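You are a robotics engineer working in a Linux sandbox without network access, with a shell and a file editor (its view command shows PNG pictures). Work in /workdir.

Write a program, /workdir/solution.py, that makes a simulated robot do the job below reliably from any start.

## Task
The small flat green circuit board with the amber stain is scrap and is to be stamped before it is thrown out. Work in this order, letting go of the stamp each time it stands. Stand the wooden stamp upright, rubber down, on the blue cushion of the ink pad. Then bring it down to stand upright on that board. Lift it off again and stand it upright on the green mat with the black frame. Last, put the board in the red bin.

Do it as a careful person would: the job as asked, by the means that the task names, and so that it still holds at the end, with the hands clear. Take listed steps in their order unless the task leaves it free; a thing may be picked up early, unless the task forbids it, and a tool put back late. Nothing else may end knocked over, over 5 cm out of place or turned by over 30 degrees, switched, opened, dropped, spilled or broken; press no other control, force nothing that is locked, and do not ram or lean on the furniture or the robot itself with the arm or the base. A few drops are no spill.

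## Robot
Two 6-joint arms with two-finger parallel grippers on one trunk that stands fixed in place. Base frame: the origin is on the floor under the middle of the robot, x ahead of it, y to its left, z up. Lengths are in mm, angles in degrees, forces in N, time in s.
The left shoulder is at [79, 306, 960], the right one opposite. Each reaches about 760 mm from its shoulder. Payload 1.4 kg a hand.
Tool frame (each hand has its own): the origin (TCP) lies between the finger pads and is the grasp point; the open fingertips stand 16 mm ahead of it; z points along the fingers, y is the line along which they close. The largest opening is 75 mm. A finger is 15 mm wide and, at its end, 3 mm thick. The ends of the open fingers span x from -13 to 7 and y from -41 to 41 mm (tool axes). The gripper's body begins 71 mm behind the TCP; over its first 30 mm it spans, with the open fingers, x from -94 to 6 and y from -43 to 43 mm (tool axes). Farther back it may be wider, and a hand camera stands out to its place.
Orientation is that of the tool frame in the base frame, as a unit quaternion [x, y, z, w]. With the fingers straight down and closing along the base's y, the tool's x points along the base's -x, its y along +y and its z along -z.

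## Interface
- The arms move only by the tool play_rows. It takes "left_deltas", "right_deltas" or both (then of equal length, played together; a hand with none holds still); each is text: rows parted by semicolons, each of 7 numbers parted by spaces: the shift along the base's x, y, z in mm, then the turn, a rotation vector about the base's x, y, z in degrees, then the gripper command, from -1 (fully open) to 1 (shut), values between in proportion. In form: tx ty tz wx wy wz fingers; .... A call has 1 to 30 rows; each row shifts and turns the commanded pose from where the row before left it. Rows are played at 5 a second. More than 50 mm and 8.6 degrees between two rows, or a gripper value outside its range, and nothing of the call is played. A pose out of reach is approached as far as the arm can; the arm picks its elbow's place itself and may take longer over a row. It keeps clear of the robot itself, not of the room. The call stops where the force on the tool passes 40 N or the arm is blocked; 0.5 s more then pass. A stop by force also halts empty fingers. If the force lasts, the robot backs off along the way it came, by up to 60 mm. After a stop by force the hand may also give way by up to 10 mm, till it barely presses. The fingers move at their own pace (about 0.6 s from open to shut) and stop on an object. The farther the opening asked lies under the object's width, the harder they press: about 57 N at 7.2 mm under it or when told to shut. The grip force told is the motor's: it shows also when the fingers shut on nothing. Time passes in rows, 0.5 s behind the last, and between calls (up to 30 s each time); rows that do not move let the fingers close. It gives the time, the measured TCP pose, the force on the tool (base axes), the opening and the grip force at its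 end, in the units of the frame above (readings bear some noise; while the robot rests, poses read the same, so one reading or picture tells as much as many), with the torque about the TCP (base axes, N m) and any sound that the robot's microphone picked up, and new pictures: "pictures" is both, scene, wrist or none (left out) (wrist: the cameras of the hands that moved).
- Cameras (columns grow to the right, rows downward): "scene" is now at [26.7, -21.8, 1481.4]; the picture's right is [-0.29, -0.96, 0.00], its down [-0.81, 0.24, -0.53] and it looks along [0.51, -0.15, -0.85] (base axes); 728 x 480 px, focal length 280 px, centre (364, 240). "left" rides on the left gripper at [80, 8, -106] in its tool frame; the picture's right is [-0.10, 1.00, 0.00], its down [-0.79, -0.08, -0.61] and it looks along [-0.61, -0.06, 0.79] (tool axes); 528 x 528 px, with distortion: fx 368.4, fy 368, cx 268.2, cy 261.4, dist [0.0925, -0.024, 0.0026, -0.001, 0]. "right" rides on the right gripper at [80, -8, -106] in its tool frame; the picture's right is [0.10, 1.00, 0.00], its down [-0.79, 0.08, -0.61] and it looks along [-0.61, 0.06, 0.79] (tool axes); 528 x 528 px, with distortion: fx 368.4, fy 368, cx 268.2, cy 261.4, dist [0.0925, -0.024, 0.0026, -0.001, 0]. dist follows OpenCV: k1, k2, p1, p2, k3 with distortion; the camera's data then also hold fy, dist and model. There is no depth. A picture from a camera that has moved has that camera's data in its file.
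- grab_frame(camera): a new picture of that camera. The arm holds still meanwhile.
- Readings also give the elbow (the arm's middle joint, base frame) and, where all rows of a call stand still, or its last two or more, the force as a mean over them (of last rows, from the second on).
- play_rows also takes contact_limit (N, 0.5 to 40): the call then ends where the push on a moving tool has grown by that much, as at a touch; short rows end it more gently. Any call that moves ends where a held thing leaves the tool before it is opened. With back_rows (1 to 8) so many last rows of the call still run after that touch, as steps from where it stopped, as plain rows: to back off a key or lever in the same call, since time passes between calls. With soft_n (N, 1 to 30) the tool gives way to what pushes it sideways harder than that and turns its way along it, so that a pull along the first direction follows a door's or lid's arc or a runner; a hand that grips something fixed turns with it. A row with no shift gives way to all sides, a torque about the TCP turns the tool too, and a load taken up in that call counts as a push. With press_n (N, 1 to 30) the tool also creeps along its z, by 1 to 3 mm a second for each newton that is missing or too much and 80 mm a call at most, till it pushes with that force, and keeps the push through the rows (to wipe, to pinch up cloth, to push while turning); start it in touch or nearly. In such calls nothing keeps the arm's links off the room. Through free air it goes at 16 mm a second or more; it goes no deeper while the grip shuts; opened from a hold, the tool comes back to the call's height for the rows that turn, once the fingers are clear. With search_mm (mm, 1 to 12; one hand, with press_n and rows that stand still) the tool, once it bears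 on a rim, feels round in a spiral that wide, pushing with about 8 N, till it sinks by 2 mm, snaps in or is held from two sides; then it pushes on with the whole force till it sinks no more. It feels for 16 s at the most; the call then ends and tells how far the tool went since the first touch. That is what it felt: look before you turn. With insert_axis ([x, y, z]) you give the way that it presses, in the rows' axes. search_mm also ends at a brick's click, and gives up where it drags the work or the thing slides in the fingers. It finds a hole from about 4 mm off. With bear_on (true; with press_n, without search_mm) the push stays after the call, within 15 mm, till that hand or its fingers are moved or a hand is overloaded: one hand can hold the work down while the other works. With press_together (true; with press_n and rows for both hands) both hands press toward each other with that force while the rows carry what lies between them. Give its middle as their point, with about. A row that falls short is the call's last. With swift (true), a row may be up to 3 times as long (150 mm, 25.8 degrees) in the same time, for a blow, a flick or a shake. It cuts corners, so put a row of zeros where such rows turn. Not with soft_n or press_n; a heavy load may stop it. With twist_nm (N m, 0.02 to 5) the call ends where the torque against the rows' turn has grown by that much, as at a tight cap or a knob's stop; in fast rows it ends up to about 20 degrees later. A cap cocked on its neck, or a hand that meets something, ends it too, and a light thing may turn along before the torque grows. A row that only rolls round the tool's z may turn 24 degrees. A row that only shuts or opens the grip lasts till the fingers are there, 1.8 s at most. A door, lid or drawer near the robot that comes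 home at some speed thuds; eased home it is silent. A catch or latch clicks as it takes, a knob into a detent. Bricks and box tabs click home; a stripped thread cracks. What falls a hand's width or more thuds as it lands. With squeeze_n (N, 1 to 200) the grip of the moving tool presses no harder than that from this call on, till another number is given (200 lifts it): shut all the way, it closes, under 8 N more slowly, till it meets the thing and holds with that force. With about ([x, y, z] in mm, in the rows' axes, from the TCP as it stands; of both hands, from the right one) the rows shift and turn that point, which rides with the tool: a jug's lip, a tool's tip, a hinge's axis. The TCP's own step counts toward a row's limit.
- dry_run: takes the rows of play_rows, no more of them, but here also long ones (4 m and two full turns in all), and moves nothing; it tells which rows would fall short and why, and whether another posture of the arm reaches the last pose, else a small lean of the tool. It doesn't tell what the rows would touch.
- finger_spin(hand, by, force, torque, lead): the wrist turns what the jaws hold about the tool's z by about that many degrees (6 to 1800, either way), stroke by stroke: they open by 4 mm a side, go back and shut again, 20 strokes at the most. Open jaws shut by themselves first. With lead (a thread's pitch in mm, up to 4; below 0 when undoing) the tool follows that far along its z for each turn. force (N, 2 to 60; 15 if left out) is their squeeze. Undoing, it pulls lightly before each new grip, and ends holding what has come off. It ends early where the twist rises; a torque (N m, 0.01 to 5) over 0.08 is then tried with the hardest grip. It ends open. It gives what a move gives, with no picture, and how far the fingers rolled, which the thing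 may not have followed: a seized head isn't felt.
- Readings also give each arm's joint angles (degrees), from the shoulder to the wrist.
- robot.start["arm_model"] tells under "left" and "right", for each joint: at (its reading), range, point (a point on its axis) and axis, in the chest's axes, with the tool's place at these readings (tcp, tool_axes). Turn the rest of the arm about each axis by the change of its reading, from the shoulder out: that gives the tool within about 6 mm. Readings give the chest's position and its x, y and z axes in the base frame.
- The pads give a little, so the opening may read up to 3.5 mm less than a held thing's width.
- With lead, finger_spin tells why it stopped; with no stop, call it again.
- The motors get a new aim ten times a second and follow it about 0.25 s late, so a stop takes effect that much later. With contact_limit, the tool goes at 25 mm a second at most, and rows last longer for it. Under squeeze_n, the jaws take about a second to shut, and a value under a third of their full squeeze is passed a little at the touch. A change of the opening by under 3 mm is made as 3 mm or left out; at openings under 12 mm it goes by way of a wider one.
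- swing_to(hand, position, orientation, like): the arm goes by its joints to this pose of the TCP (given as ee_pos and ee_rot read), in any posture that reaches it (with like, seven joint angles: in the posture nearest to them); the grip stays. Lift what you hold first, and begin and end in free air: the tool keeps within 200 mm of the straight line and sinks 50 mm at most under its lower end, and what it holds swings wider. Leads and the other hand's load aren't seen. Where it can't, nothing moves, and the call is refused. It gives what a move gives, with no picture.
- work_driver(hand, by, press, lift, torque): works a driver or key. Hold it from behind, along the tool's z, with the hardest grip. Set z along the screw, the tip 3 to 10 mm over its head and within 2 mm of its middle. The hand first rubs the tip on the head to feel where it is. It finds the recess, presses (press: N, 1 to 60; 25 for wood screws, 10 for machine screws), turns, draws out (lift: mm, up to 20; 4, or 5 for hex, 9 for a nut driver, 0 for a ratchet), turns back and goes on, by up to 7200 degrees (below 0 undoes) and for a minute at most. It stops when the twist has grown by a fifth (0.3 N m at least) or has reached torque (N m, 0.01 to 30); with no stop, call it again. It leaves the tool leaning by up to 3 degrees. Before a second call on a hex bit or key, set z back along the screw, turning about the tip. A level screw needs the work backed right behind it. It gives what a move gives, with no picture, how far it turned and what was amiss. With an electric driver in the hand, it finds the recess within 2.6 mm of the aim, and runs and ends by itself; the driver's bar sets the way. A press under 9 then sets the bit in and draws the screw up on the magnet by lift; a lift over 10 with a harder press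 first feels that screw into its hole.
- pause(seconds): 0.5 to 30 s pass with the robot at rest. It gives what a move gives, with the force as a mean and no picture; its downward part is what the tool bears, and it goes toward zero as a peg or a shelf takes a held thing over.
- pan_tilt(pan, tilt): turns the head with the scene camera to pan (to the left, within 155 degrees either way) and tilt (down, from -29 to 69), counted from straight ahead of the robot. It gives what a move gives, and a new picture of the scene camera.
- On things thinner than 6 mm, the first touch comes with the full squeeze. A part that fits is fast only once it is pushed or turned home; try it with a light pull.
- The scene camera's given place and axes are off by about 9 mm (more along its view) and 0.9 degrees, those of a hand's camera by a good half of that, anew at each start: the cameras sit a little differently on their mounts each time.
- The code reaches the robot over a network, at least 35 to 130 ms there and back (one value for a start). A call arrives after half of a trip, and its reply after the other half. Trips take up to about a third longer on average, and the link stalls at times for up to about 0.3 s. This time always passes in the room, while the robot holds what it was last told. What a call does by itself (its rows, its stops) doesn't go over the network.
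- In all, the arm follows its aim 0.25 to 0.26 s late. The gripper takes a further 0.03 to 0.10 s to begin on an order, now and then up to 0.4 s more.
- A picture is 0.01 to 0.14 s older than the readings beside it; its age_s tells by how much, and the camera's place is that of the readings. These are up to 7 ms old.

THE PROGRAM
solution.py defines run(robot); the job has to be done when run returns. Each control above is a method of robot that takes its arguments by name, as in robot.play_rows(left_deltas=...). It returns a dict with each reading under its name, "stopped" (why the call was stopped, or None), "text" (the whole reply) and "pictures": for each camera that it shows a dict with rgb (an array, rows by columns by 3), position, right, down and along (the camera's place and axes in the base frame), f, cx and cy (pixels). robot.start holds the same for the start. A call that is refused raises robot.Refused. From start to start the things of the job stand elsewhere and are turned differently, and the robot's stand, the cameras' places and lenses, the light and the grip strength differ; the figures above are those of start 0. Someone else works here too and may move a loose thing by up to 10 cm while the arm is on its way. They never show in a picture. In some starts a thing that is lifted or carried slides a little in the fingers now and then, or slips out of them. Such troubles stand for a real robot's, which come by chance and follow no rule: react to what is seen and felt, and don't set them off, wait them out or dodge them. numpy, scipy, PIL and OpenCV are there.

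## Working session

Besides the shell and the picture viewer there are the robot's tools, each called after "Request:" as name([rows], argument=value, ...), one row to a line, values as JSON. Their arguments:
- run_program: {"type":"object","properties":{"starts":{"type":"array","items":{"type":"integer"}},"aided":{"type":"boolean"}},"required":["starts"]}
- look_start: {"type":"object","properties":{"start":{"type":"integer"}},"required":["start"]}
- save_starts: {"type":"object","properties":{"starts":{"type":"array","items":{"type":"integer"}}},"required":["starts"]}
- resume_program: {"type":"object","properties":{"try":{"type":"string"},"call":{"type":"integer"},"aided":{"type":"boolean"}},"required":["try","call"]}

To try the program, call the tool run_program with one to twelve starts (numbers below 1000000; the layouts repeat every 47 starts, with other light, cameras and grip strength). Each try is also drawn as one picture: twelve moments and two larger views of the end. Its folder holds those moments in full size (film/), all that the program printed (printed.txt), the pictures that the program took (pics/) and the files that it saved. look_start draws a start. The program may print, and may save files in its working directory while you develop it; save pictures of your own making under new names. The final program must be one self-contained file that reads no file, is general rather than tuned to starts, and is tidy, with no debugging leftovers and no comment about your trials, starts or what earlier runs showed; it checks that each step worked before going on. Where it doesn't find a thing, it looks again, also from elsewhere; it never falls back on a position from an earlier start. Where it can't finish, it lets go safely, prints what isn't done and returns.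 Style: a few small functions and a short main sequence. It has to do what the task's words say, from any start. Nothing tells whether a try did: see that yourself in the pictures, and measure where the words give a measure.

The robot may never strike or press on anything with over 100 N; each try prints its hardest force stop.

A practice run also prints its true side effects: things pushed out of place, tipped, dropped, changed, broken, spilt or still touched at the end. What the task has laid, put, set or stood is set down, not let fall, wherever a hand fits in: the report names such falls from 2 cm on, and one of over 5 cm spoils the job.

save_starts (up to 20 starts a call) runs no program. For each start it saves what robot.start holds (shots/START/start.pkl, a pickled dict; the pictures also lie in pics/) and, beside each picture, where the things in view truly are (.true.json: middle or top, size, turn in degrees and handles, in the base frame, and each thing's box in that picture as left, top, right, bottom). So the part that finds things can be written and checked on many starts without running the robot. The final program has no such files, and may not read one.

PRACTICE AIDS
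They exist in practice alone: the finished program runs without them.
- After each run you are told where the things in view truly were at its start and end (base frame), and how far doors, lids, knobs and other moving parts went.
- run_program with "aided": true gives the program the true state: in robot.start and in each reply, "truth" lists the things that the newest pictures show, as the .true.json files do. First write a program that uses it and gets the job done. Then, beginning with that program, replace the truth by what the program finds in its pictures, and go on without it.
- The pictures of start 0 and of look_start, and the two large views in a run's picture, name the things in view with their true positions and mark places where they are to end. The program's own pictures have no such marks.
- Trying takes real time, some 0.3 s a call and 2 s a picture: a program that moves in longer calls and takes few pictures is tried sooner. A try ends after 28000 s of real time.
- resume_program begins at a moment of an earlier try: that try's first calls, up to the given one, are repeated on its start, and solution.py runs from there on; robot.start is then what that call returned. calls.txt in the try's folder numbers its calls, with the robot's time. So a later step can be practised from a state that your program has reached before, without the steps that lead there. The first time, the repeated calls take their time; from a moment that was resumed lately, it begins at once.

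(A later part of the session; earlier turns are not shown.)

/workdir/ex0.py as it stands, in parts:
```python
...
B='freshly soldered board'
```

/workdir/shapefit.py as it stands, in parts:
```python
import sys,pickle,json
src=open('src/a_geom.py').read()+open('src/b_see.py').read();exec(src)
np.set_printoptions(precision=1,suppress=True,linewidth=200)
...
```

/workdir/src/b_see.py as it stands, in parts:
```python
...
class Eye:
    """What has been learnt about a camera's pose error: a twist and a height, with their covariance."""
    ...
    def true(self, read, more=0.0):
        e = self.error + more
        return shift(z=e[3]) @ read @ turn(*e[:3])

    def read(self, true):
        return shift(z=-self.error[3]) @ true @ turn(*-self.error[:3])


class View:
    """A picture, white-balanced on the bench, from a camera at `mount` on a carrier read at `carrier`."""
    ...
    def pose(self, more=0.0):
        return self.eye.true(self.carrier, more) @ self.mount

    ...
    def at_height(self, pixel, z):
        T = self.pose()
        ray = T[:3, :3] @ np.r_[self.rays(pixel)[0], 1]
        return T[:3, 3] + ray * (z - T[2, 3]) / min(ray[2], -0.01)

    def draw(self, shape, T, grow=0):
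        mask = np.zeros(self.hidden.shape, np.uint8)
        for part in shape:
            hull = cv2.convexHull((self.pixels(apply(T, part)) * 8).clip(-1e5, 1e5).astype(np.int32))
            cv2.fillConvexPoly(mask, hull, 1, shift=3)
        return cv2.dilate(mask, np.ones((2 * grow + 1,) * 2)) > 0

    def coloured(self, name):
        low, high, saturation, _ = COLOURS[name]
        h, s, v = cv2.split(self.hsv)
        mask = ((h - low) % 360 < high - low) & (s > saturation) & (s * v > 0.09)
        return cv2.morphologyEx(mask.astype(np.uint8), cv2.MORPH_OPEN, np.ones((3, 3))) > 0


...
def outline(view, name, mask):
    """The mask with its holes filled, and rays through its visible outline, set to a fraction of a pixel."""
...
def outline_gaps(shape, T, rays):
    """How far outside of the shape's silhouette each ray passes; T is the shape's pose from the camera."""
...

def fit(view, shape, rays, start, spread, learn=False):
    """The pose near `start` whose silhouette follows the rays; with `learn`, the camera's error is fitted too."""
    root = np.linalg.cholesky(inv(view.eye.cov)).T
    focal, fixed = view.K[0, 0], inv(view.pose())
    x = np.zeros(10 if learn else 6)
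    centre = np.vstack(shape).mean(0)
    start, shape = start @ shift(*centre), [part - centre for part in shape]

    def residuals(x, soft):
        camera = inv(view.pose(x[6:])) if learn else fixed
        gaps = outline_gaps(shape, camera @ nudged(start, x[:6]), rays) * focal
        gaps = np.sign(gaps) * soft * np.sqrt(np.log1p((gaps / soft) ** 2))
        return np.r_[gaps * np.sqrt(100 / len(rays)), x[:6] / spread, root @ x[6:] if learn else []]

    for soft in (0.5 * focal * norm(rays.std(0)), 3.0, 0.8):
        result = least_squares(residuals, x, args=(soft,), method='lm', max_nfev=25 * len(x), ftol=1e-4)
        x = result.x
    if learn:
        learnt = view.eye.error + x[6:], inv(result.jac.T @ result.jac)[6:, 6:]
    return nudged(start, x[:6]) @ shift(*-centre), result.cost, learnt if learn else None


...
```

View /workdir/v/a.png

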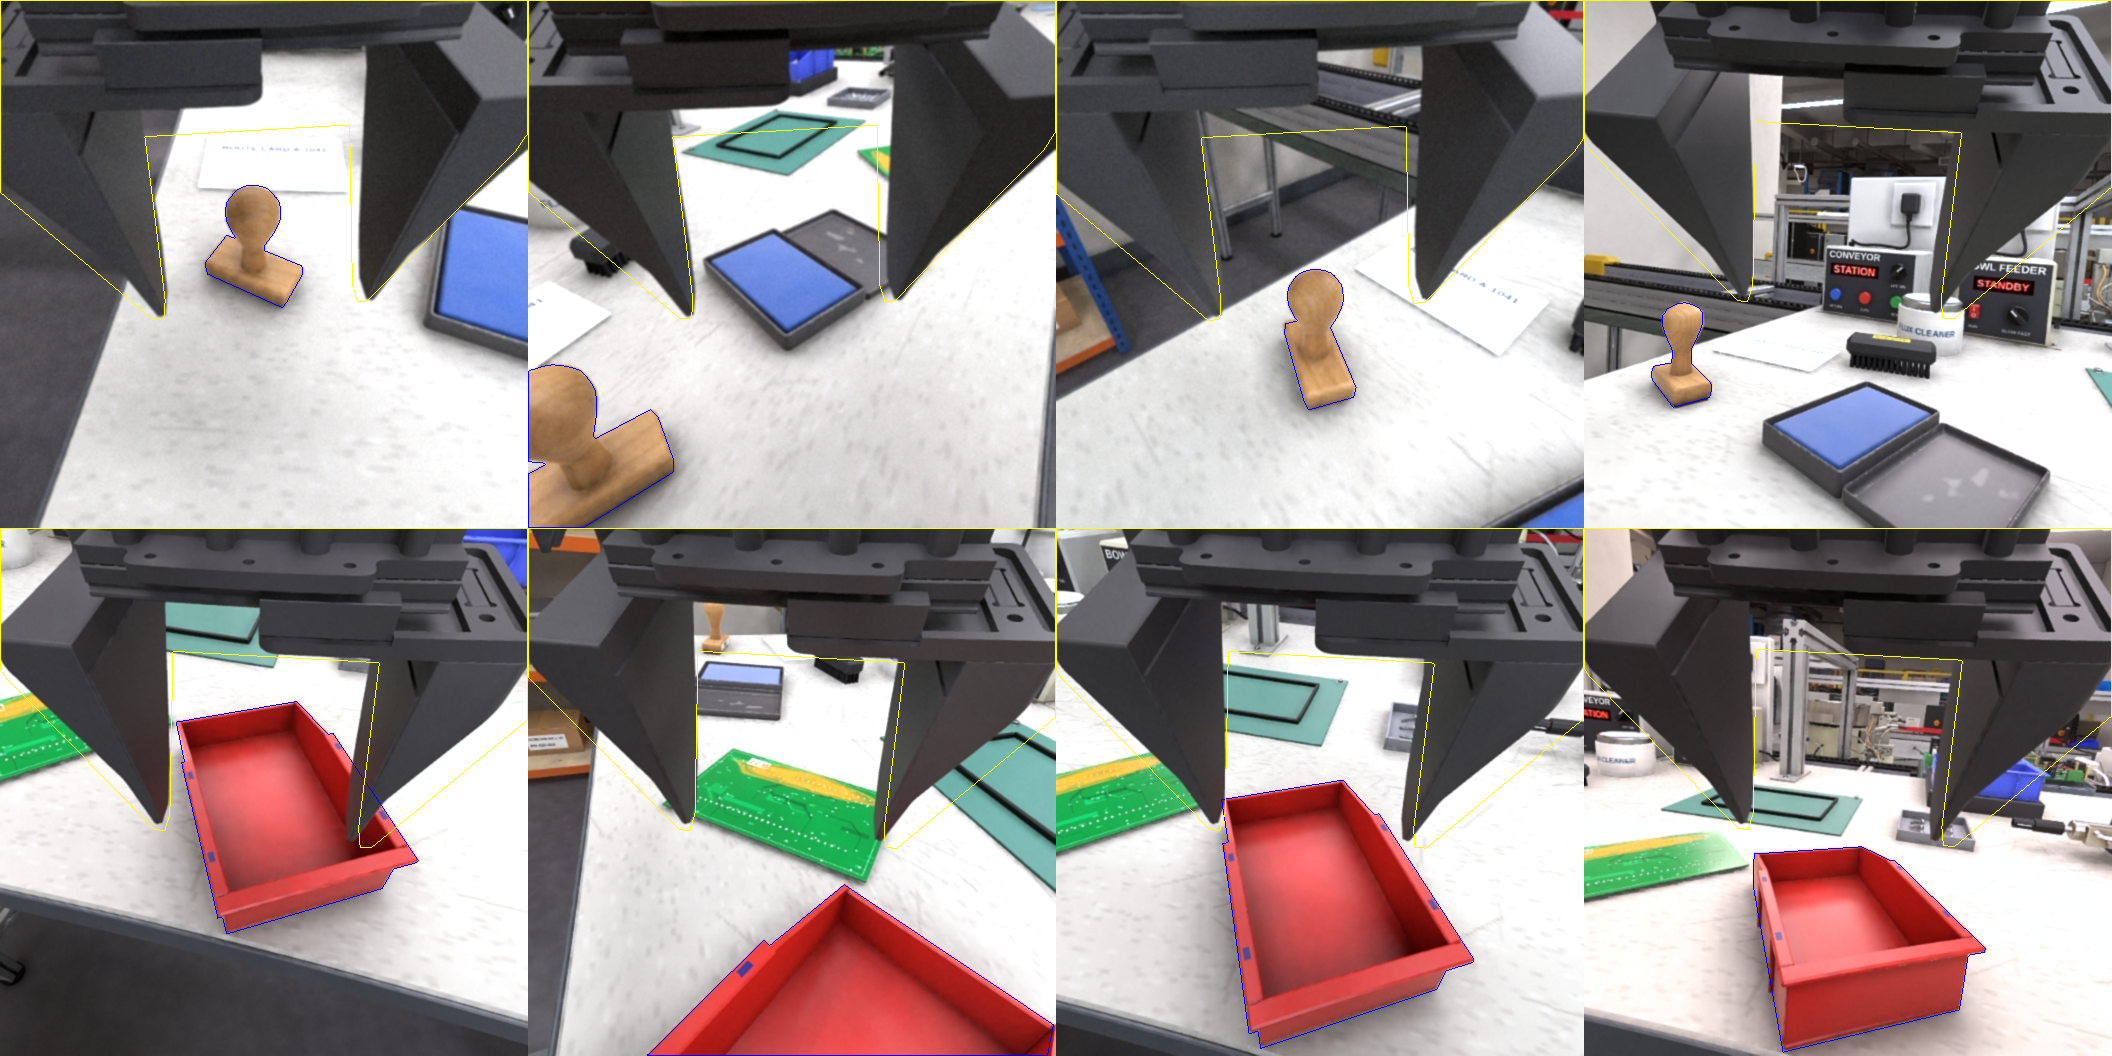

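```bash
cd /workdir/src; cat > a_geom.py <<'E'
"""Stamp the scrap board and put it in the red bin. Lengths in mm, angles in degrees."""
from itertools import product

import cv2
import numpy as np
from scipy.ndimage import map_coordinates
from scipy.optimize import least_squares
from scipy.spatial.transform import Rotation

inv, norm = np.linalg.inv, np.linalg.norm
BENCH = 885.0


class Trouble(Exception):
    """A step did not work out; the job takes a new look and tries it again."""


# ---------------------------------------------------------------- poses: 4 x 4 matrices, or arrays of them

def shift(x=0.0, y=0.0, z=0.0):
    v = np.stack(np.broadcast_arrays(x, y, z), -1)
    T = np.tile(np.eye(4), v.shape[:-1] + (1, 1))
    T[..., :3, 3] = v
    return T


def turn(x=0.0, y=0.0, z=0.0):
    """The pose of a rotation vector."""
    v = np.stack(np.broadcast_arrays(x, y, z), -1)
    T = np.tile(np.eye(4), v.shape[:-1] + (1, 1))
    T[..., :3, :3] = Rotation.from_rotvec(v.reshape(-1, 3), degrees=True).as_matrix().reshape(v.shape + (3,))
    return T


def aim(azimuth, tilt):
    """Fingers down and closing level, then tilted forward toward the azimuth; the camera trails behind."""
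    return turn(z=azimuth) @ turn(y=180 - np.asarray(tilt))


def nudged(T, d):
    """T shifted by d[:3] and turned about its own origin by d[3:], both in base axes."""
    out = turn(*d[3:]) @ T
    out[..., :3, 3] = T[:3, 3] + np.transpose(d[:3])
    return out


def step(A, B):
    """The nudge that takes pose A to pose B."""
    return np.r_[B[:3, 3] - A[:3, 3], Rotation.from_matrix(B[:3, :3] @ A[:3, :3].T).as_rotvec(degrees=True)]


def apply(T, points):
    return np.asarray(points, float) @ np.swapaxes(T[..., :3, :3], -1, -2) + T[..., None, :3, 3]


def yaw_of(T):
    return np.degrees(np.arctan2(T[..., 1, 0], T[..., 0, 0]))


def lean_of(T):
    return np.degrees(np.arccos(T[..., 2, 2].clip(-1, 1)))


def wrap(angle, period=360):
    return (angle + period / 2) % period - period / 2


def grid(*axes):
    """All combinations of the axes' values, as one array for each axis."""
    return np.array(list(product(*axes)), float).T


# ---------------------------------------------------------------- shapes: lists of convex parts

def box(xs, ys, zs):
    return grid(xs, ys, zs).T


def lathe(*profile):
    a = np.radians(np.arange(0, 360, 20))
    return np.vstack([np.c_[r * np.cos(a), r * np.sin(a), z + 0 * a] for r, z in profile])


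SHAPES = {
    'stamp': [np.vstack([box((-29.5, 29.5), (-14.5, 14.5), (4, 17)), box((-31, 31), (-12.5, 12.5), (7, 14)),
                         box((-27.5, 27.5), (-16, 16), (7, 14))]),
              lathe((8, 17), (7, 38)),
              lathe((7, 38), (10.4, 47), (13.7, 55), (15.5, 62), (15.1, 69), (12.2, 74), (5.2, 78))],
    'cushion': [box((-48, 48), (-29, 29), (14,))],
    'board': [box((-80, 80), (-50, 50), (0, 1.6))],
    'mat': [box((-120, 120), (-90, 90), (0, 3))],
    'bin': [np.vstack([box((-78, 78), (-49, 49), (0,)), box((-78,), (-49, 49), (30,)),
                       box((-19, 78), (-49, 49), (44,))]),
            box((-19, 85), (-53, 53), (41.6, 44))],
}
# Hue range, least saturation, and the mix of channels that falls off at the thing's outline.
COLOURS = {
    'stamp': (15, 36, 0.27, (1, 0, -1)),
    'cushion': (205, 240, 0.25, (-1, 0, 1)),
    'board': (37, 157, 0.15, (0, 1, -1)),
    'mat': (157, 195, 0.14, (-1, 1, 0)),
    'bin': (-15, 12, 0.30, (1, -1, 0)),
}
# The stamp stands, lies on a long side, or lies on one end of its block.
STAMP_RESTS = [np.eye(4), shift(z=16) @ turn(x=90), shift(z=30) @ turn(y=104)]


def hand_shape(opening):
    """The two fingers and the gripper's body, in the tool frame."""
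    finger = np.array([(6, 0, 16), (-2, 0, 16), (6, 3, 16), (-14, 0, 3), (7, 21, -50), (7, 0, -70),
                       (-75, 0, -60), (-75, 18, -70), (7, 21, -70)], float) + (0, opening / 2, 0)
    return [finger, finger * (1, -1, 1), box((-94, 8), (-50, 50), (-100, -61))]


E
python3 - <<'E'
s=open('b_see.py').read()
i=s.index('def fit(view')
s=s[:i]+'''def fit(view, name, rays, start, spread, learn=False):
    """The pose near `start` whose silhouette follows the rays, its cost, and what it teaches about the camera."""
    root = np.linalg.cholesky(inv(view.eye.cov)).T
    focal, fixed = view.K[0, 0], inv(view.pose())
    x = np.zeros(10 if learn else 6)

    def residuals(x, soft):
        camera = inv(view.pose(x[6:])) if learn else fixed
        gaps = outline_gaps(SHAPES[name], camera @ nudged(start, x[:6]), rays) * focal
        gaps = np.sign(gaps) * soft * np.sqrt(np.log1p((gaps / soft) ** 2) * 100 / len(rays))
        return np.r_[gaps, x[:6] / spread, root @ x[6:] if learn else []]

    for soft in (0.2 * focal * norm(rays.std(0)) + 3, 2.5, 0.8):
        result = least_squares(residuals, x, args=(soft,), x_scale=3.0, max_nfev=25, ftol=1e-3)
        x = result.x
    return nudged(start, x[:6]), result.cost, (x[6:], inv(result.jac.T @ result.jac)[6:, 6:])


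def overlap(view, name, T, mask):
    model, shown = view.draw(SHAPES[name], T), ~view.hidden
    return (model & mask & shown).sum() / max(((model | mask) & shown).sum(), 1)


def patches(view, name, height, near, within):
    """Masks of the thing's colour that may be the thing, each with the spot on the bench where it lies."""
    size = np.ptp(np.vstack(SHAPES[name]), axis=0)
    _, labels, stats, centres = cv2.connectedComponentsWithStats(view.coloured(name).astype(np.uint8))
    spots = {i: view.at_height(centres[i], height + size[2] / 2) for i in np.argsort(-stats[:, 4])
             if i and stats[i, 4] >= 25}
    spots = {i: spot for i, spot in spots.items() if (abs(spot[:2] - near) < within).all()}
    while spots:
        first, spot = next(iter(spots.items()))
        group = [i for i in spots if norm(spots[i] - spot) < 0.75 * size.max()]
        mask = np.isin(labels, group)
        spots = {i: s for i, s in spots.items() if i not in group}
        full = view.draw(SHAPES[name], shift(*spot[:2], height)).sum()
        if 0.2 * full < mask.sum() < 2.2 * full:
            yield mask, view.at_height(np.argwhere(mask).mean(0)[::-1], height + size[2] / 2)


def trial_poses(name, spot, height):
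    """Ways in which the thing may rest with its middle over the spot."""
    rests = STAMP_RESTS if name == 'stamp' else [np.eye(4)]
    middle = np.vstack(SHAPES[name])[:, 2].max() * 0.45
    for rest in rests:
        for yaw in range(0, 360 if name == 'bin' or rest[2, 3] else 180, 20):
            yield shift(*spot[:2], height) @ turn(z=yaw) @ shift(*-rest[:2, 2] * middle) @ rest


def find(view, name, guess=None, height=BENCH):
    """The pose of a thing at rest, anywhere on the bench or near the guess; None where it isn't seen."""
    near, within = ((575, 0), (325, 750)) if guess is None else (guess[:2, 3], 220)
    spread = np.array([60, 60, 5, 3, 3, 60] if name == 'stamp' else [60, 60, 0.5, 0.2, 0.2, 60])
    found = []
    for mask, spot in patches(view, name, height, near, within):
        mask, rays = outline(view, name, mask)
        if rays is None:
            continue
        starts = sorted(trial_poses(name, spot, height), key=lambda T: -overlap(view, name, T, mask))
        starts = starts[:4 if name in ('stamp', 'bin') else 2] + ([] if guess is None else [guess])
        fits = [fit(view, name, rays, start, spread, name != 'stamp') for start in starts]
        T, cost, lesson = min(fits, key=lambda f: f[1])
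        if name != 'stamp':
            view.eye.error += lesson[0]
        found.append((overlap(view, name, T, mask), cost, T, lesson))
        if name != 'stamp':
            view.eye.error -= lesson[0]
    score, cost, T, lesson = max(found, key=lambda f: f[0], default=(0, 0, None, None))
    view.last = score, cost
    if score < 0.7:
        return None
    if name != 'stamp':
        view.eye.error, view.eye.cov = view.eye.error + lesson[0], lesson[1]
    return T


'''
s=s.replace("ray = T[:3, :3] @ np.r_","ray = T[:3, :3] @ np.r_")
open('b_see.py','w').write(s)
E
cd ..; cat > t_scene.py <<'E'
import sys,pickle,json,time
exec(open('src/a_geom.py').read()+open('src/b_see.py').read())
np.set_printoptions(precision=1,suppress=True,linewidth=200)
NM={'mat':'cleaning jig','board':'freshly soldered board','cushion':'ink pad','bin':'red reject bin','stamp':'rubber stamp'}
E={k:[] for k in NM};t0=time.time()
for i in range(60):
    s=pickle.load(open(f'shots/{i}/start.pkl','rb'));T=json.load(open(f'shots/{i}/pics/000_scene.true.json'))['things']
    v=View(s['pictures']['scene'],Eye(.6,7))
    for k,n in NM.items():
        t=[t for t in T if t['name']==n and ('top' in t)==(k=='cushion')][0]
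        P=find(v,k)
        if P is None: print(i,k,'none',np.array(v.last));continue
        c=apply(P,[[3.5 if k=='bin' else 0,0,0]])[0]
        e=np.r_[c[:2]-t.get('top',t.get('centre'))[:2],wrap(yaw_of(P)-t['yaw'],360 if k=='bin' else 180),lean_of(P),v.last[0]*100,v.last[1]]
        if abs(e[:2]).max()>30 or abs(e[2])>10 or e[3]>10: print(i,k,e)
        else: E[k].append(e)
for k,e in E.items(): e=np.array(e);print(k,len(e),'mean',e.mean(0),'sd',e.std(0),'min',e.min(0),'max',e.max(0))
print(time.time()-t0)
E
python3 t_scene.py
```

```text
0 bin none [ 0.3 75.2]
1 mat [31.1  7.2 -0.1  0.  96.4  5.6]
2 bin none [ 0.4 87. ]
3 bin none [ 0.7 80.9]
4 bin none [0 0]
5 bin none [ 0.4 80.5]
6 stamp [18.3  1.1 13.8  3.9 71.7 22.9]
8 bin none [0 0]
9 bin none [0 0]
10 bin none [ 0.3 91.9]
12 mat [30.7  7.2 -0.   0.1 95.5  6.3]
15 stamp none [ 0.7 39.8]
16 bin none [ 0.3 63.2]
17 bin none [ 0.5 68.1]
22 stamp [15.   7.7 11.2  3.8 73.7 27.7]
24 bin none [ 0.7 82.4]
26 stamp none [ 0.6 37. ]
29 bin [   3.8    2.6 -162.6    0.    72.    79.1]
31 bin none [0 0]
34 bin none [ 0.7 63.3]
35 bin none [0 0]
40 stamp none [ 0.6 29.7]
43 bin none [0 0]
46 bin none [0 0]
47 bin none [ 0.3 84.5]
47 stamp none [ 0.3 55.6]
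49 bin none [ 0.4 86.4]
50 bin none [ 0.7 87.1]
51 mat [30.3 12.3  0.4  0.1 96.5  7.7]
51 bin none [0 0]
52 bin none [ 0.5 62.3]
55 bin none [0 0]
56 bin none [0 0]
57 bin none [ 0.3 96.7]
mat 57 mean [13.6  1.9 -0.   0.1 96.5  4.6] sd [7.8 9.1 0.5 0.  0.7 1.3] min [ -7.9 -16.6  -1.3   0.   94.6   2.6] max [28.9 17.4  0.9  0.1 97.9  9.2]
board 60 mean [11.2  1.3 -0.1  0.1 95.4  7.6] sd [8.4 7.6 0.6 0.  3.  5.5] min [-10.4 -14.8  -1.2   0.   80.6   1.6] max [29.3 16.4  1.2  0.1 98.4 31.1]
cushion 60 mean [ 2.4 -5.6  0.4  0.1 84.  28.3] sd [7.9 7.7 0.6 0.  1.8 3.9] min [-21.2 -21.   -0.8   0.1  78.4  20.3] max [20.1  8.6  1.9  0.2 88.2 37.3]
bin 35 mean [10.9 -8.8  0.3  0.1 94.4 11. ] sd [ 9.4  7.   0.7  0.   4.7 10.7] min [ -9.9 -22.1  -1.8   0.   76.8   2.7] max [27.8  5.9  1.7  0.1 97.7 43.1]
stamp 54 mean [12.  -2.7 -0.1  3.1 82.7 13.9] sd [8.5 7.6 3.7 1.1 3.8 5.8] min [-14.1 -16.3  -9.5   0.6  71.    3.6] max [29.9 17.4  9.   6.  91.  28.9]
64.21899080276489
```

```bash
cd /workdir; ls; ls src runs; cat src/a_geom.py
```

```text
cal.py
col.py
e1.py
e2.py
e3.py
e4.py
e5.py
ex0.py
kin0.py
mont.py
pics
runs
shapefit.py
shots
solution.py
src
start0
t_scene.py
tab.py
v
runs:
002_start1
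005_start1
006_start1
007_start1
007_start21
007_start24
008_start1
009_start10
009_start29

src:
a_geom.py
b_see.py
"""Stamp the scrap board and put it in the red bin. Lengths in mm, angles in degrees."""
from itertools import product

import cv2
import numpy as np
from scipy.ndimage import map_coordinates
from scipy.optimize import least_squares
from scipy.spatial.transform import Rotation

inv, norm = np.linalg.inv, np.linalg.norm
BENCH = 885.0


class Trouble(Exception):
    """A step did not work out; the job takes a new look and tries it again."""


# ---------------------------------------------------------------- poses: 4 x 4 matrices, or arrays of them

def shift(x=0.0, y=0.0, z=0.0):
    v = np.stack(np.broadcast_arrays(x, y, z), -1)
    T = np.tile(np.eye(4), v.shape[:-1] + (1, 1))
    T[..., :3, 3] = v
    return T


def turn(x=0.0, y=0.0, z=0.0):
    """The pose of a rotation vector."""
    v = np.stack(np.broadcast_arrays(x, y, z), -1)
    T = np.tile(np.eye(4), v.shape[:-1] + (1, 1))
    T[..., :3, :3] = Rotation.from_rotvec(v.reshape(-1, 3), degrees=True).as_matrix().reshape(v.shape + (3,))
    return T


def aim(azimuth, tilt):
    """Fingers down and closing level, then tilted forward toward the azimuth; the camera trails behind."""
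    return turn(z=azimuth) @ turn(y=180 - np.asarray(tilt))


def nudged(T, d):
    """T shifted by d[:3] and turned about its own origin by d[3:], both in base axes."""
    out = turn(*d[3:]) @ T
    out[..., :3, 3] = T[:3, 3] + np.transpose(d[:3])
    return out


def step(A, B):
    """The nudge that takes pose A to pose B."""
    return np.r_[B[:3, 3] - A[:3, 3], Rotation.from_matrix(B[:3, :3] @ A[:3, :3].T).as_rotvec(degrees=True)]


def apply(T, points):
    return np.asarray(points, float) @ np.swapaxes(T[..., :3, :3], -1, -2) + T[..., None, :3, 3]


def yaw_of(T):
    return np.degrees(np.arctan2(T[..., 1, 0], T[..., 0, 0]))


def lean_of(T):
    return np.degrees(np.arccos(T[..., 2, 2].clip(-1, 1)))


def wrap(angle, period=360):
    return (angle + period / 2) % period - period / 2


def grid(*axes):
    """All combinations of the axes' values, as one array for each axis."""
    return np.array(list(product(*axes)), float).T


# ---------------------------------------------------------------- shapes: lists of convex parts

def box(xs, ys, zs):
    return grid(xs, ys, zs).T


def lathe(*profile):
    a = np.radians(np.arange(0, 360, 20))
    return np.vstack([np.c_[r * np.cos(a), r * np.sin(a), z + 0 * a] for r, z in profile])


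SHAPES = {
    'stamp': [np.vstack([box((-29.5, 29.5), (-14.5, 14.5), (4, 17)), box((-31, 31), (-12.5, 12.5), (7, 14)),
                         box((-27.5, 27.5), (-16, 16), (7, 14))]),
              lathe((8, 17), (7, 38)),
              lathe((7, 38), (10.4, 47), (13.7, 55), (15.5, 62), (15.1, 69), (12.2, 74), (5.2, 78))],
    'cushion': [box((-48, 48), (-29, 29), (14,))],
    'board': [box((-80, 80), (-50, 50), (0, 1.6))],
    'mat': [box((-120, 120), (-90, 90), (0, 3))],
    'bin': [np.vstack([box((-78, 78), (-49, 49), (0,)), box((-78,), (-49, 49), (30,)),
                       box((-19, 78), (-49, 49), (44,))]),
            box((-19, 85), (-53, 53), (41.6, 44))],
}
# Hue range, least saturation, and the mix of channels that falls off at the thing's outline.
COLOURS = {
    'stamp': (15, 36, 0.27, (1, 0, -1)),
    'cushion': (205, 240, 0.25, (-1, 0, 1)),
    'board': (37, 157, 0.15, (0, 1, -1)),
    'mat': (157, 195, 0.14, (-1, 1, 0)),
    'bin': (-15, 12, 0.30, (1, -1, 0)),
}
# The stamp stands, lies on a long side, or lies on one end of its block.
STAMP_RESTS = [np.eye(4), shift(z=16) @ turn(x=90), shift(z=30) @ turn(y=104)]


def hand_shape(opening):
    """The two fingers and the gripper's body, in the tool frame."""
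    finger = np.array([(6, 0, 16), (-2, 0, 16), (6, 3, 16), (-14, 0, 3), (7, 21, -50), (7, 0, -70),
                       (-75, 0, -60), (-75, 18, -70), (7, 21, -70)], float) + (0, opening / 2, 0)
    return [finger, finger * (1, -1, 1), box((-94, 8), (-50, 50), (-100, -61))]
```

```bash
cd /workdir; cat src/b_see.py; cat t_scene.py
```

```text
# ---------------------------------------------------------------- seeing

class Eye:
    """What has been learnt about a camera's pose error: a twist and a height, with their covariance."""

    def __init__(self, twist, height):
        self.error = np.zeros(4)
        self.cov = np.diag([twist, twist, twist, height]) ** 2.0

    def true(self, read, more=0.0):
        e = self.error + more
        return shift(z=e[3]) @ read @ turn(*e[:3])

    def read(self, true):
        return shift(z=-self.error[3]) @ true @ turn(*-self.error[:3])


class View:
    """A picture, white-balanced on the bench, from a camera at `mount` on a carrier read at `carrier`."""

    def __init__(self, picture, eye, carrier=None, mount=np.eye(4)):
        self.eye, self.mount = eye, mount
        self.carrier = camera_pose(picture) if carrier is None else carrier
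        self.K = np.array([[picture['f'], 0, picture['cx']], [0, picture.get('fy', picture['f']), picture['cy']],
                           [0, 0, 1]])
        self.dist = np.array(picture.get('dist', np.zeros(5)), float)
        rgb = cv2.GaussianBlur(picture['rgb'].astype(np.float32), (0, 0), 0.7)
        pale = rgb[rgb.min(2) >= 0.7 * rgb.max(2)]
        self.rgb = rgb / np.median(pale[pale.sum(1) >= np.percentile(pale.sum(1), 75)], 0).clip(1)
        self.hsv = cv2.cvtColor(self.rgb, cv2.COLOR_RGB2HSV)
        self.hidden = np.ones(rgb.shape[:2], bool)
        self.hidden[3:-3, 3:-3] = False

    def pose(self, more=0.0):
        return self.eye.true(self.carrier, more) @ self.mount

    def pixels(self, points):
        p = apply(inv(self.pose()), points)
        xy = p[:, :2] / p[:, 2:].clip(5)
        r2 = (xy ** 2).sum(1, keepdims=True).clip(0, 1.5)
        xy = xy * (1 + self.dist[0] * r2 + self.dist[1] * r2 ** 2)
        return xy * self.K.diagonal()[:2] + self.K[:2, 2]

    def rays(self, pixels):
        """Pixels as points on the undistorted image plane at distance 1."""
        return cv2.undistortPoints(np.reshape(pixels, (-1, 1, 2)).astype(float), self.K, self.dist)[:, 0]

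    def at_height(self, pixel, z):
        T = self.pose()
        ray = T[:3, :3] @ np.r_[self.rays(pixel)[0], 1]
        return T[:3, 3] + ray * (z - T[2, 3]) / min(ray[2], -0.01)

    def draw(self, shape, T, grow=0):
        mask = np.zeros(self.hidden.shape, np.uint8)
        for part in shape:
            hull = cv2.convexHull((self.pixels(apply(T, part)) * 8).clip(-1e5, 1e5).astype(np.int32))
            cv2.fillConvexPoly(mask, hull, 1, shift=3)
        return cv2.dilate(mask, np.ones((2 * grow + 1,) * 2)) > 0

    def coloured(self, name):
        low, high, saturation, _ = COLOURS[name]
        h, s, v = cv2.split(self.hsv)
        mask = ((h - low) % 360 < high - low) & (s > saturation) & (s * v > 0.09)
        return cv2.morphologyEx(mask.astype(np.uint8), cv2.MORPH_OPEN, np.ones((3, 3))) > 0


def camera_pose(picture):
    T = shift(*picture['position'])
    T[:3, :3] = Rotation.from_matrix(np.c_[picture['right'], picture['down'], picture['along']]).as_matrix()
    return T


def outline(view, name, mask):
    """The mask with its holes filled, and rays through its visible outline, set to a fraction of a pixel."""
    contours = cv2.findContours(mask.astype(np.uint8), cv2.RETR_EXTERNAL, cv2.CHAIN_APPROX_NONE)[0]
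    filled = cv2.drawContours(np.zeros(mask.shape, np.float32), contours, -1, 1, -1)
    p = np.vstack(contours)[:, 0]
    p = p[~view.hidden[p[:, 1], p[:, 0]]]
    p = p[::len(p) // 200 + 1]
    smooth = cv2.GaussianBlur(filled, (0, 0), 2)
    n = -np.stack(np.gradient(smooth)[::-1], -1)[p[:, 1], p[:, 0]]
    n /= norm(n, axis=1, keepdims=True) + 1e-9
    s = np.arange(-2.5, 4, 0.5)
    line = p[:, None] + n[:, None] * s[:, None]
    profile = map_coordinates(view.rgb @ COLOURS[name][3], line.transpose(2, 0, 1)[::-1], order=1, mode='nearest')
    fall = (-np.diff(profile)).clip(0) ** 2
    p = p + n * (fall @ (s[1:] - 0.25) / (fall.sum(1) + 1e-9))[:, None]
    p = p[fall.max(1, initial=0) > 0.012 ** 2]
    return filled > 0, view.rays(p) if len(p) >= 20 else None


def outline_gaps(shape, T, rays):
    """How far outside of the shape's silhouette each ray passes; T is the shape's pose from the camera."""
    gaps = []
    for part in shape:
        p = apply(T, part)
        p = p[:, :2] / p[:, 2:].clip(5)
        hull = p[cv2.convexHull(p.astype(np.float32), returnPoints=False)[:, 0]]
        side = np.roll(hull, -1, 0) - hull
        n = side[:, ::-1] * (1, -1) / (norm(side, axis=1, keepdims=True) + 1e-12)
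        gaps.append((rays @ n.T - (hull * n).sum(1)).max(1))
    return np.min(gaps, 0)


def fit(view, name, rays, start, spread, learn=False):
    """The pose near `start` whose silhouette follows the rays, its cost, and what it teaches about the camera."""
    root = np.linalg.cholesky(inv(view.eye.cov)).T
    focal, fixed = view.K[0, 0], inv(view.pose())
    x = np.zeros(10 if learn else 6)

    def residuals(x, soft):
        camera = inv(view.pose(x[6:])) if learn else fixed
        gaps = outline_gaps(SHAPES[name], camera @ nudged(start, x[:6]), rays) * focal
        gaps = np.sign(gaps) * soft * np.sqrt(np.log1p((gaps / soft) ** 2) * 100 / len(rays))
        return np.r_[gaps, x[:6] / spread, root @ x[6:] if learn else []]

    for soft in (0.2 * focal * norm(rays.std(0)) + 3, 2.5, 0.8):
        result = least_squares(residuals, x, args=(soft,), x_scale=3.0, max_nfev=25, ftol=1e-3)
        x = result.x
    return nudged(start, x[:6]), result.cost, (x[6:], inv(result.jac.T @ result.jac)[6:, 6:])


def overlap(view, name, T, mask):
    model, shown = view.draw(SHAPES[name], T), ~view.hidden
    return (model & mask & shown).sum() / max(((model | mask) & shown).sum(), 1)


def patches(view, name, height, near, within):
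    """Masks of the thing's colour that may be the thing, each with the spot on the bench where it lies."""
    size = np.ptp(np.vstack(SHAPES[name]), axis=0)
    _, labels, stats, centres = cv2.connectedComponentsWithStats(view.coloured(name).astype(np.uint8))
    spots = {i: view.at_height(centres[i], height + size[2] / 2) for i in np.argsort(-stats[:, 4])
             if i and stats[i, 4] >= 25}
    spots = {i: spot for i, spot in spots.items() if (abs(spot[:2] - near) < within).all()}
    while spots:
        first, spot = next(iter(spots.items()))
        group = [i for i in spots if norm(spots[i] - spot) < 0.75 * size.max()]
        mask = np.isin(labels, group)
        spots = {i: s for i, s in spots.items() if i not in group}
        full = view.draw(SHAPES[name], shift(*spot[:2], height)).sum()
        if 0.2 * full < mask.sum() < 2.2 * full:
            yield mask, view.at_height(np.argwhere(mask).mean(0)[::-1], height + size[2] / 2)


def trial_poses(name, spot, height):
    """Ways in which the thing may rest with its middle over the spot."""
    rests = STAMP_RESTS if name == 'stamp' else [np.eye(4)]
    middle = np.vstack(SHAPES[name])[:, 2].max() * 0.45
    for rest in rests:
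        for yaw in range(0, 360 if name == 'bin' or rest[2, 3] else 180, 20):
            yield shift(*spot[:2], height) @ turn(z=yaw) @ shift(*-rest[:2, 2] * middle) @ rest


def find(view, name, guess=None, height=BENCH):
    """The pose of a thing at rest, anywhere on the bench or near the guess; None where it isn't seen."""
    near, within = ((575, 0), (325, 750)) if guess is None else (guess[:2, 3], 220)
    spread = np.array([60, 60, 5, 3, 3, 60] if name == 'stamp' else [60, 60, 0.5, 0.2, 0.2, 60])
    found = []
    for mask, spot in patches(view, name, height, near, within):
        mask, rays = outline(view, name, mask)
        if rays is None:
            continue
        starts = sorted(trial_poses(name, spot, height), key=lambda T: -overlap(view, name, T, mask))
        starts = starts[:4 if name in ('stamp', 'bin') else 2] + ([] if guess is None else [guess])
        fits = [fit(view, name, rays, start, spread, name != 'stamp') for start in starts]
        T, cost, lesson = min(fits, key=lambda f: f[1])
        if name != 'stamp':
            view.eye.error += lesson[0]
        found.append((overlap(view, name, T, mask), cost, T, lesson))
        if name != 'stamp':
            view.eye.error -= lesson[0]
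    score, cost, T, lesson = max(found, key=lambda f: f[0], default=(0, 0, None, None))
    view.last = score, cost
    if score < 0.7:
        return None
    if name != 'stamp':
        view.eye.error, view.eye.cov = view.eye.error + lesson[0], lesson[1]
    return T


import sys,pickle,json,time
exec(open('src/a_geom.py').read()+open('src/b_see.py').read())
np.set_printoptions(precision=1,suppress=True,linewidth=200)
NM={'mat':'cleaning jig','board':'freshly soldered board','cushion':'ink pad','bin':'red reject bin','stamp':'rubber stamp'}
E={k:[] for k in NM};t0=time.time()
for i in range(60):
    s=pickle.load(open(f'shots/{i}/start.pkl','rb'));T=json.load(open(f'shots/{i}/pics/000_scene.true.json'))['things']
    v=View(s['pictures']['scene'],Eye(.6,7))
    for k,n in NM.items():
        t=[t for t in T if t['name']==n and ('top' in t)==(k=='cushion')][0]
        P=find(v,k)
        if P is None: print(i,k,'none',np.array(v.last));continue
        c=apply(P,[[3.5 if k=='bin' else 0,0,0]])[0]
        e=np.r_[c[:2]-t.get('top',t.get('centre'))[:2],wrap(yaw_of(P)-t['yaw'],360 if k=='bin' else 180),lean_of(P),v.last[0]*100,v.last[1]]
        if abs(e[:2]).max()>30 or abs(e[2])>10 or e[3]>10: print(i,k,e)
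        else: E[k].append(e)
for k,e in E.items(): e=np.array(e);print(k,len(e),'mean',e.mean(0),'sd',e.std(0),'min',e.min(0),'max',e.max(0))
print(time.time()-t0)
```

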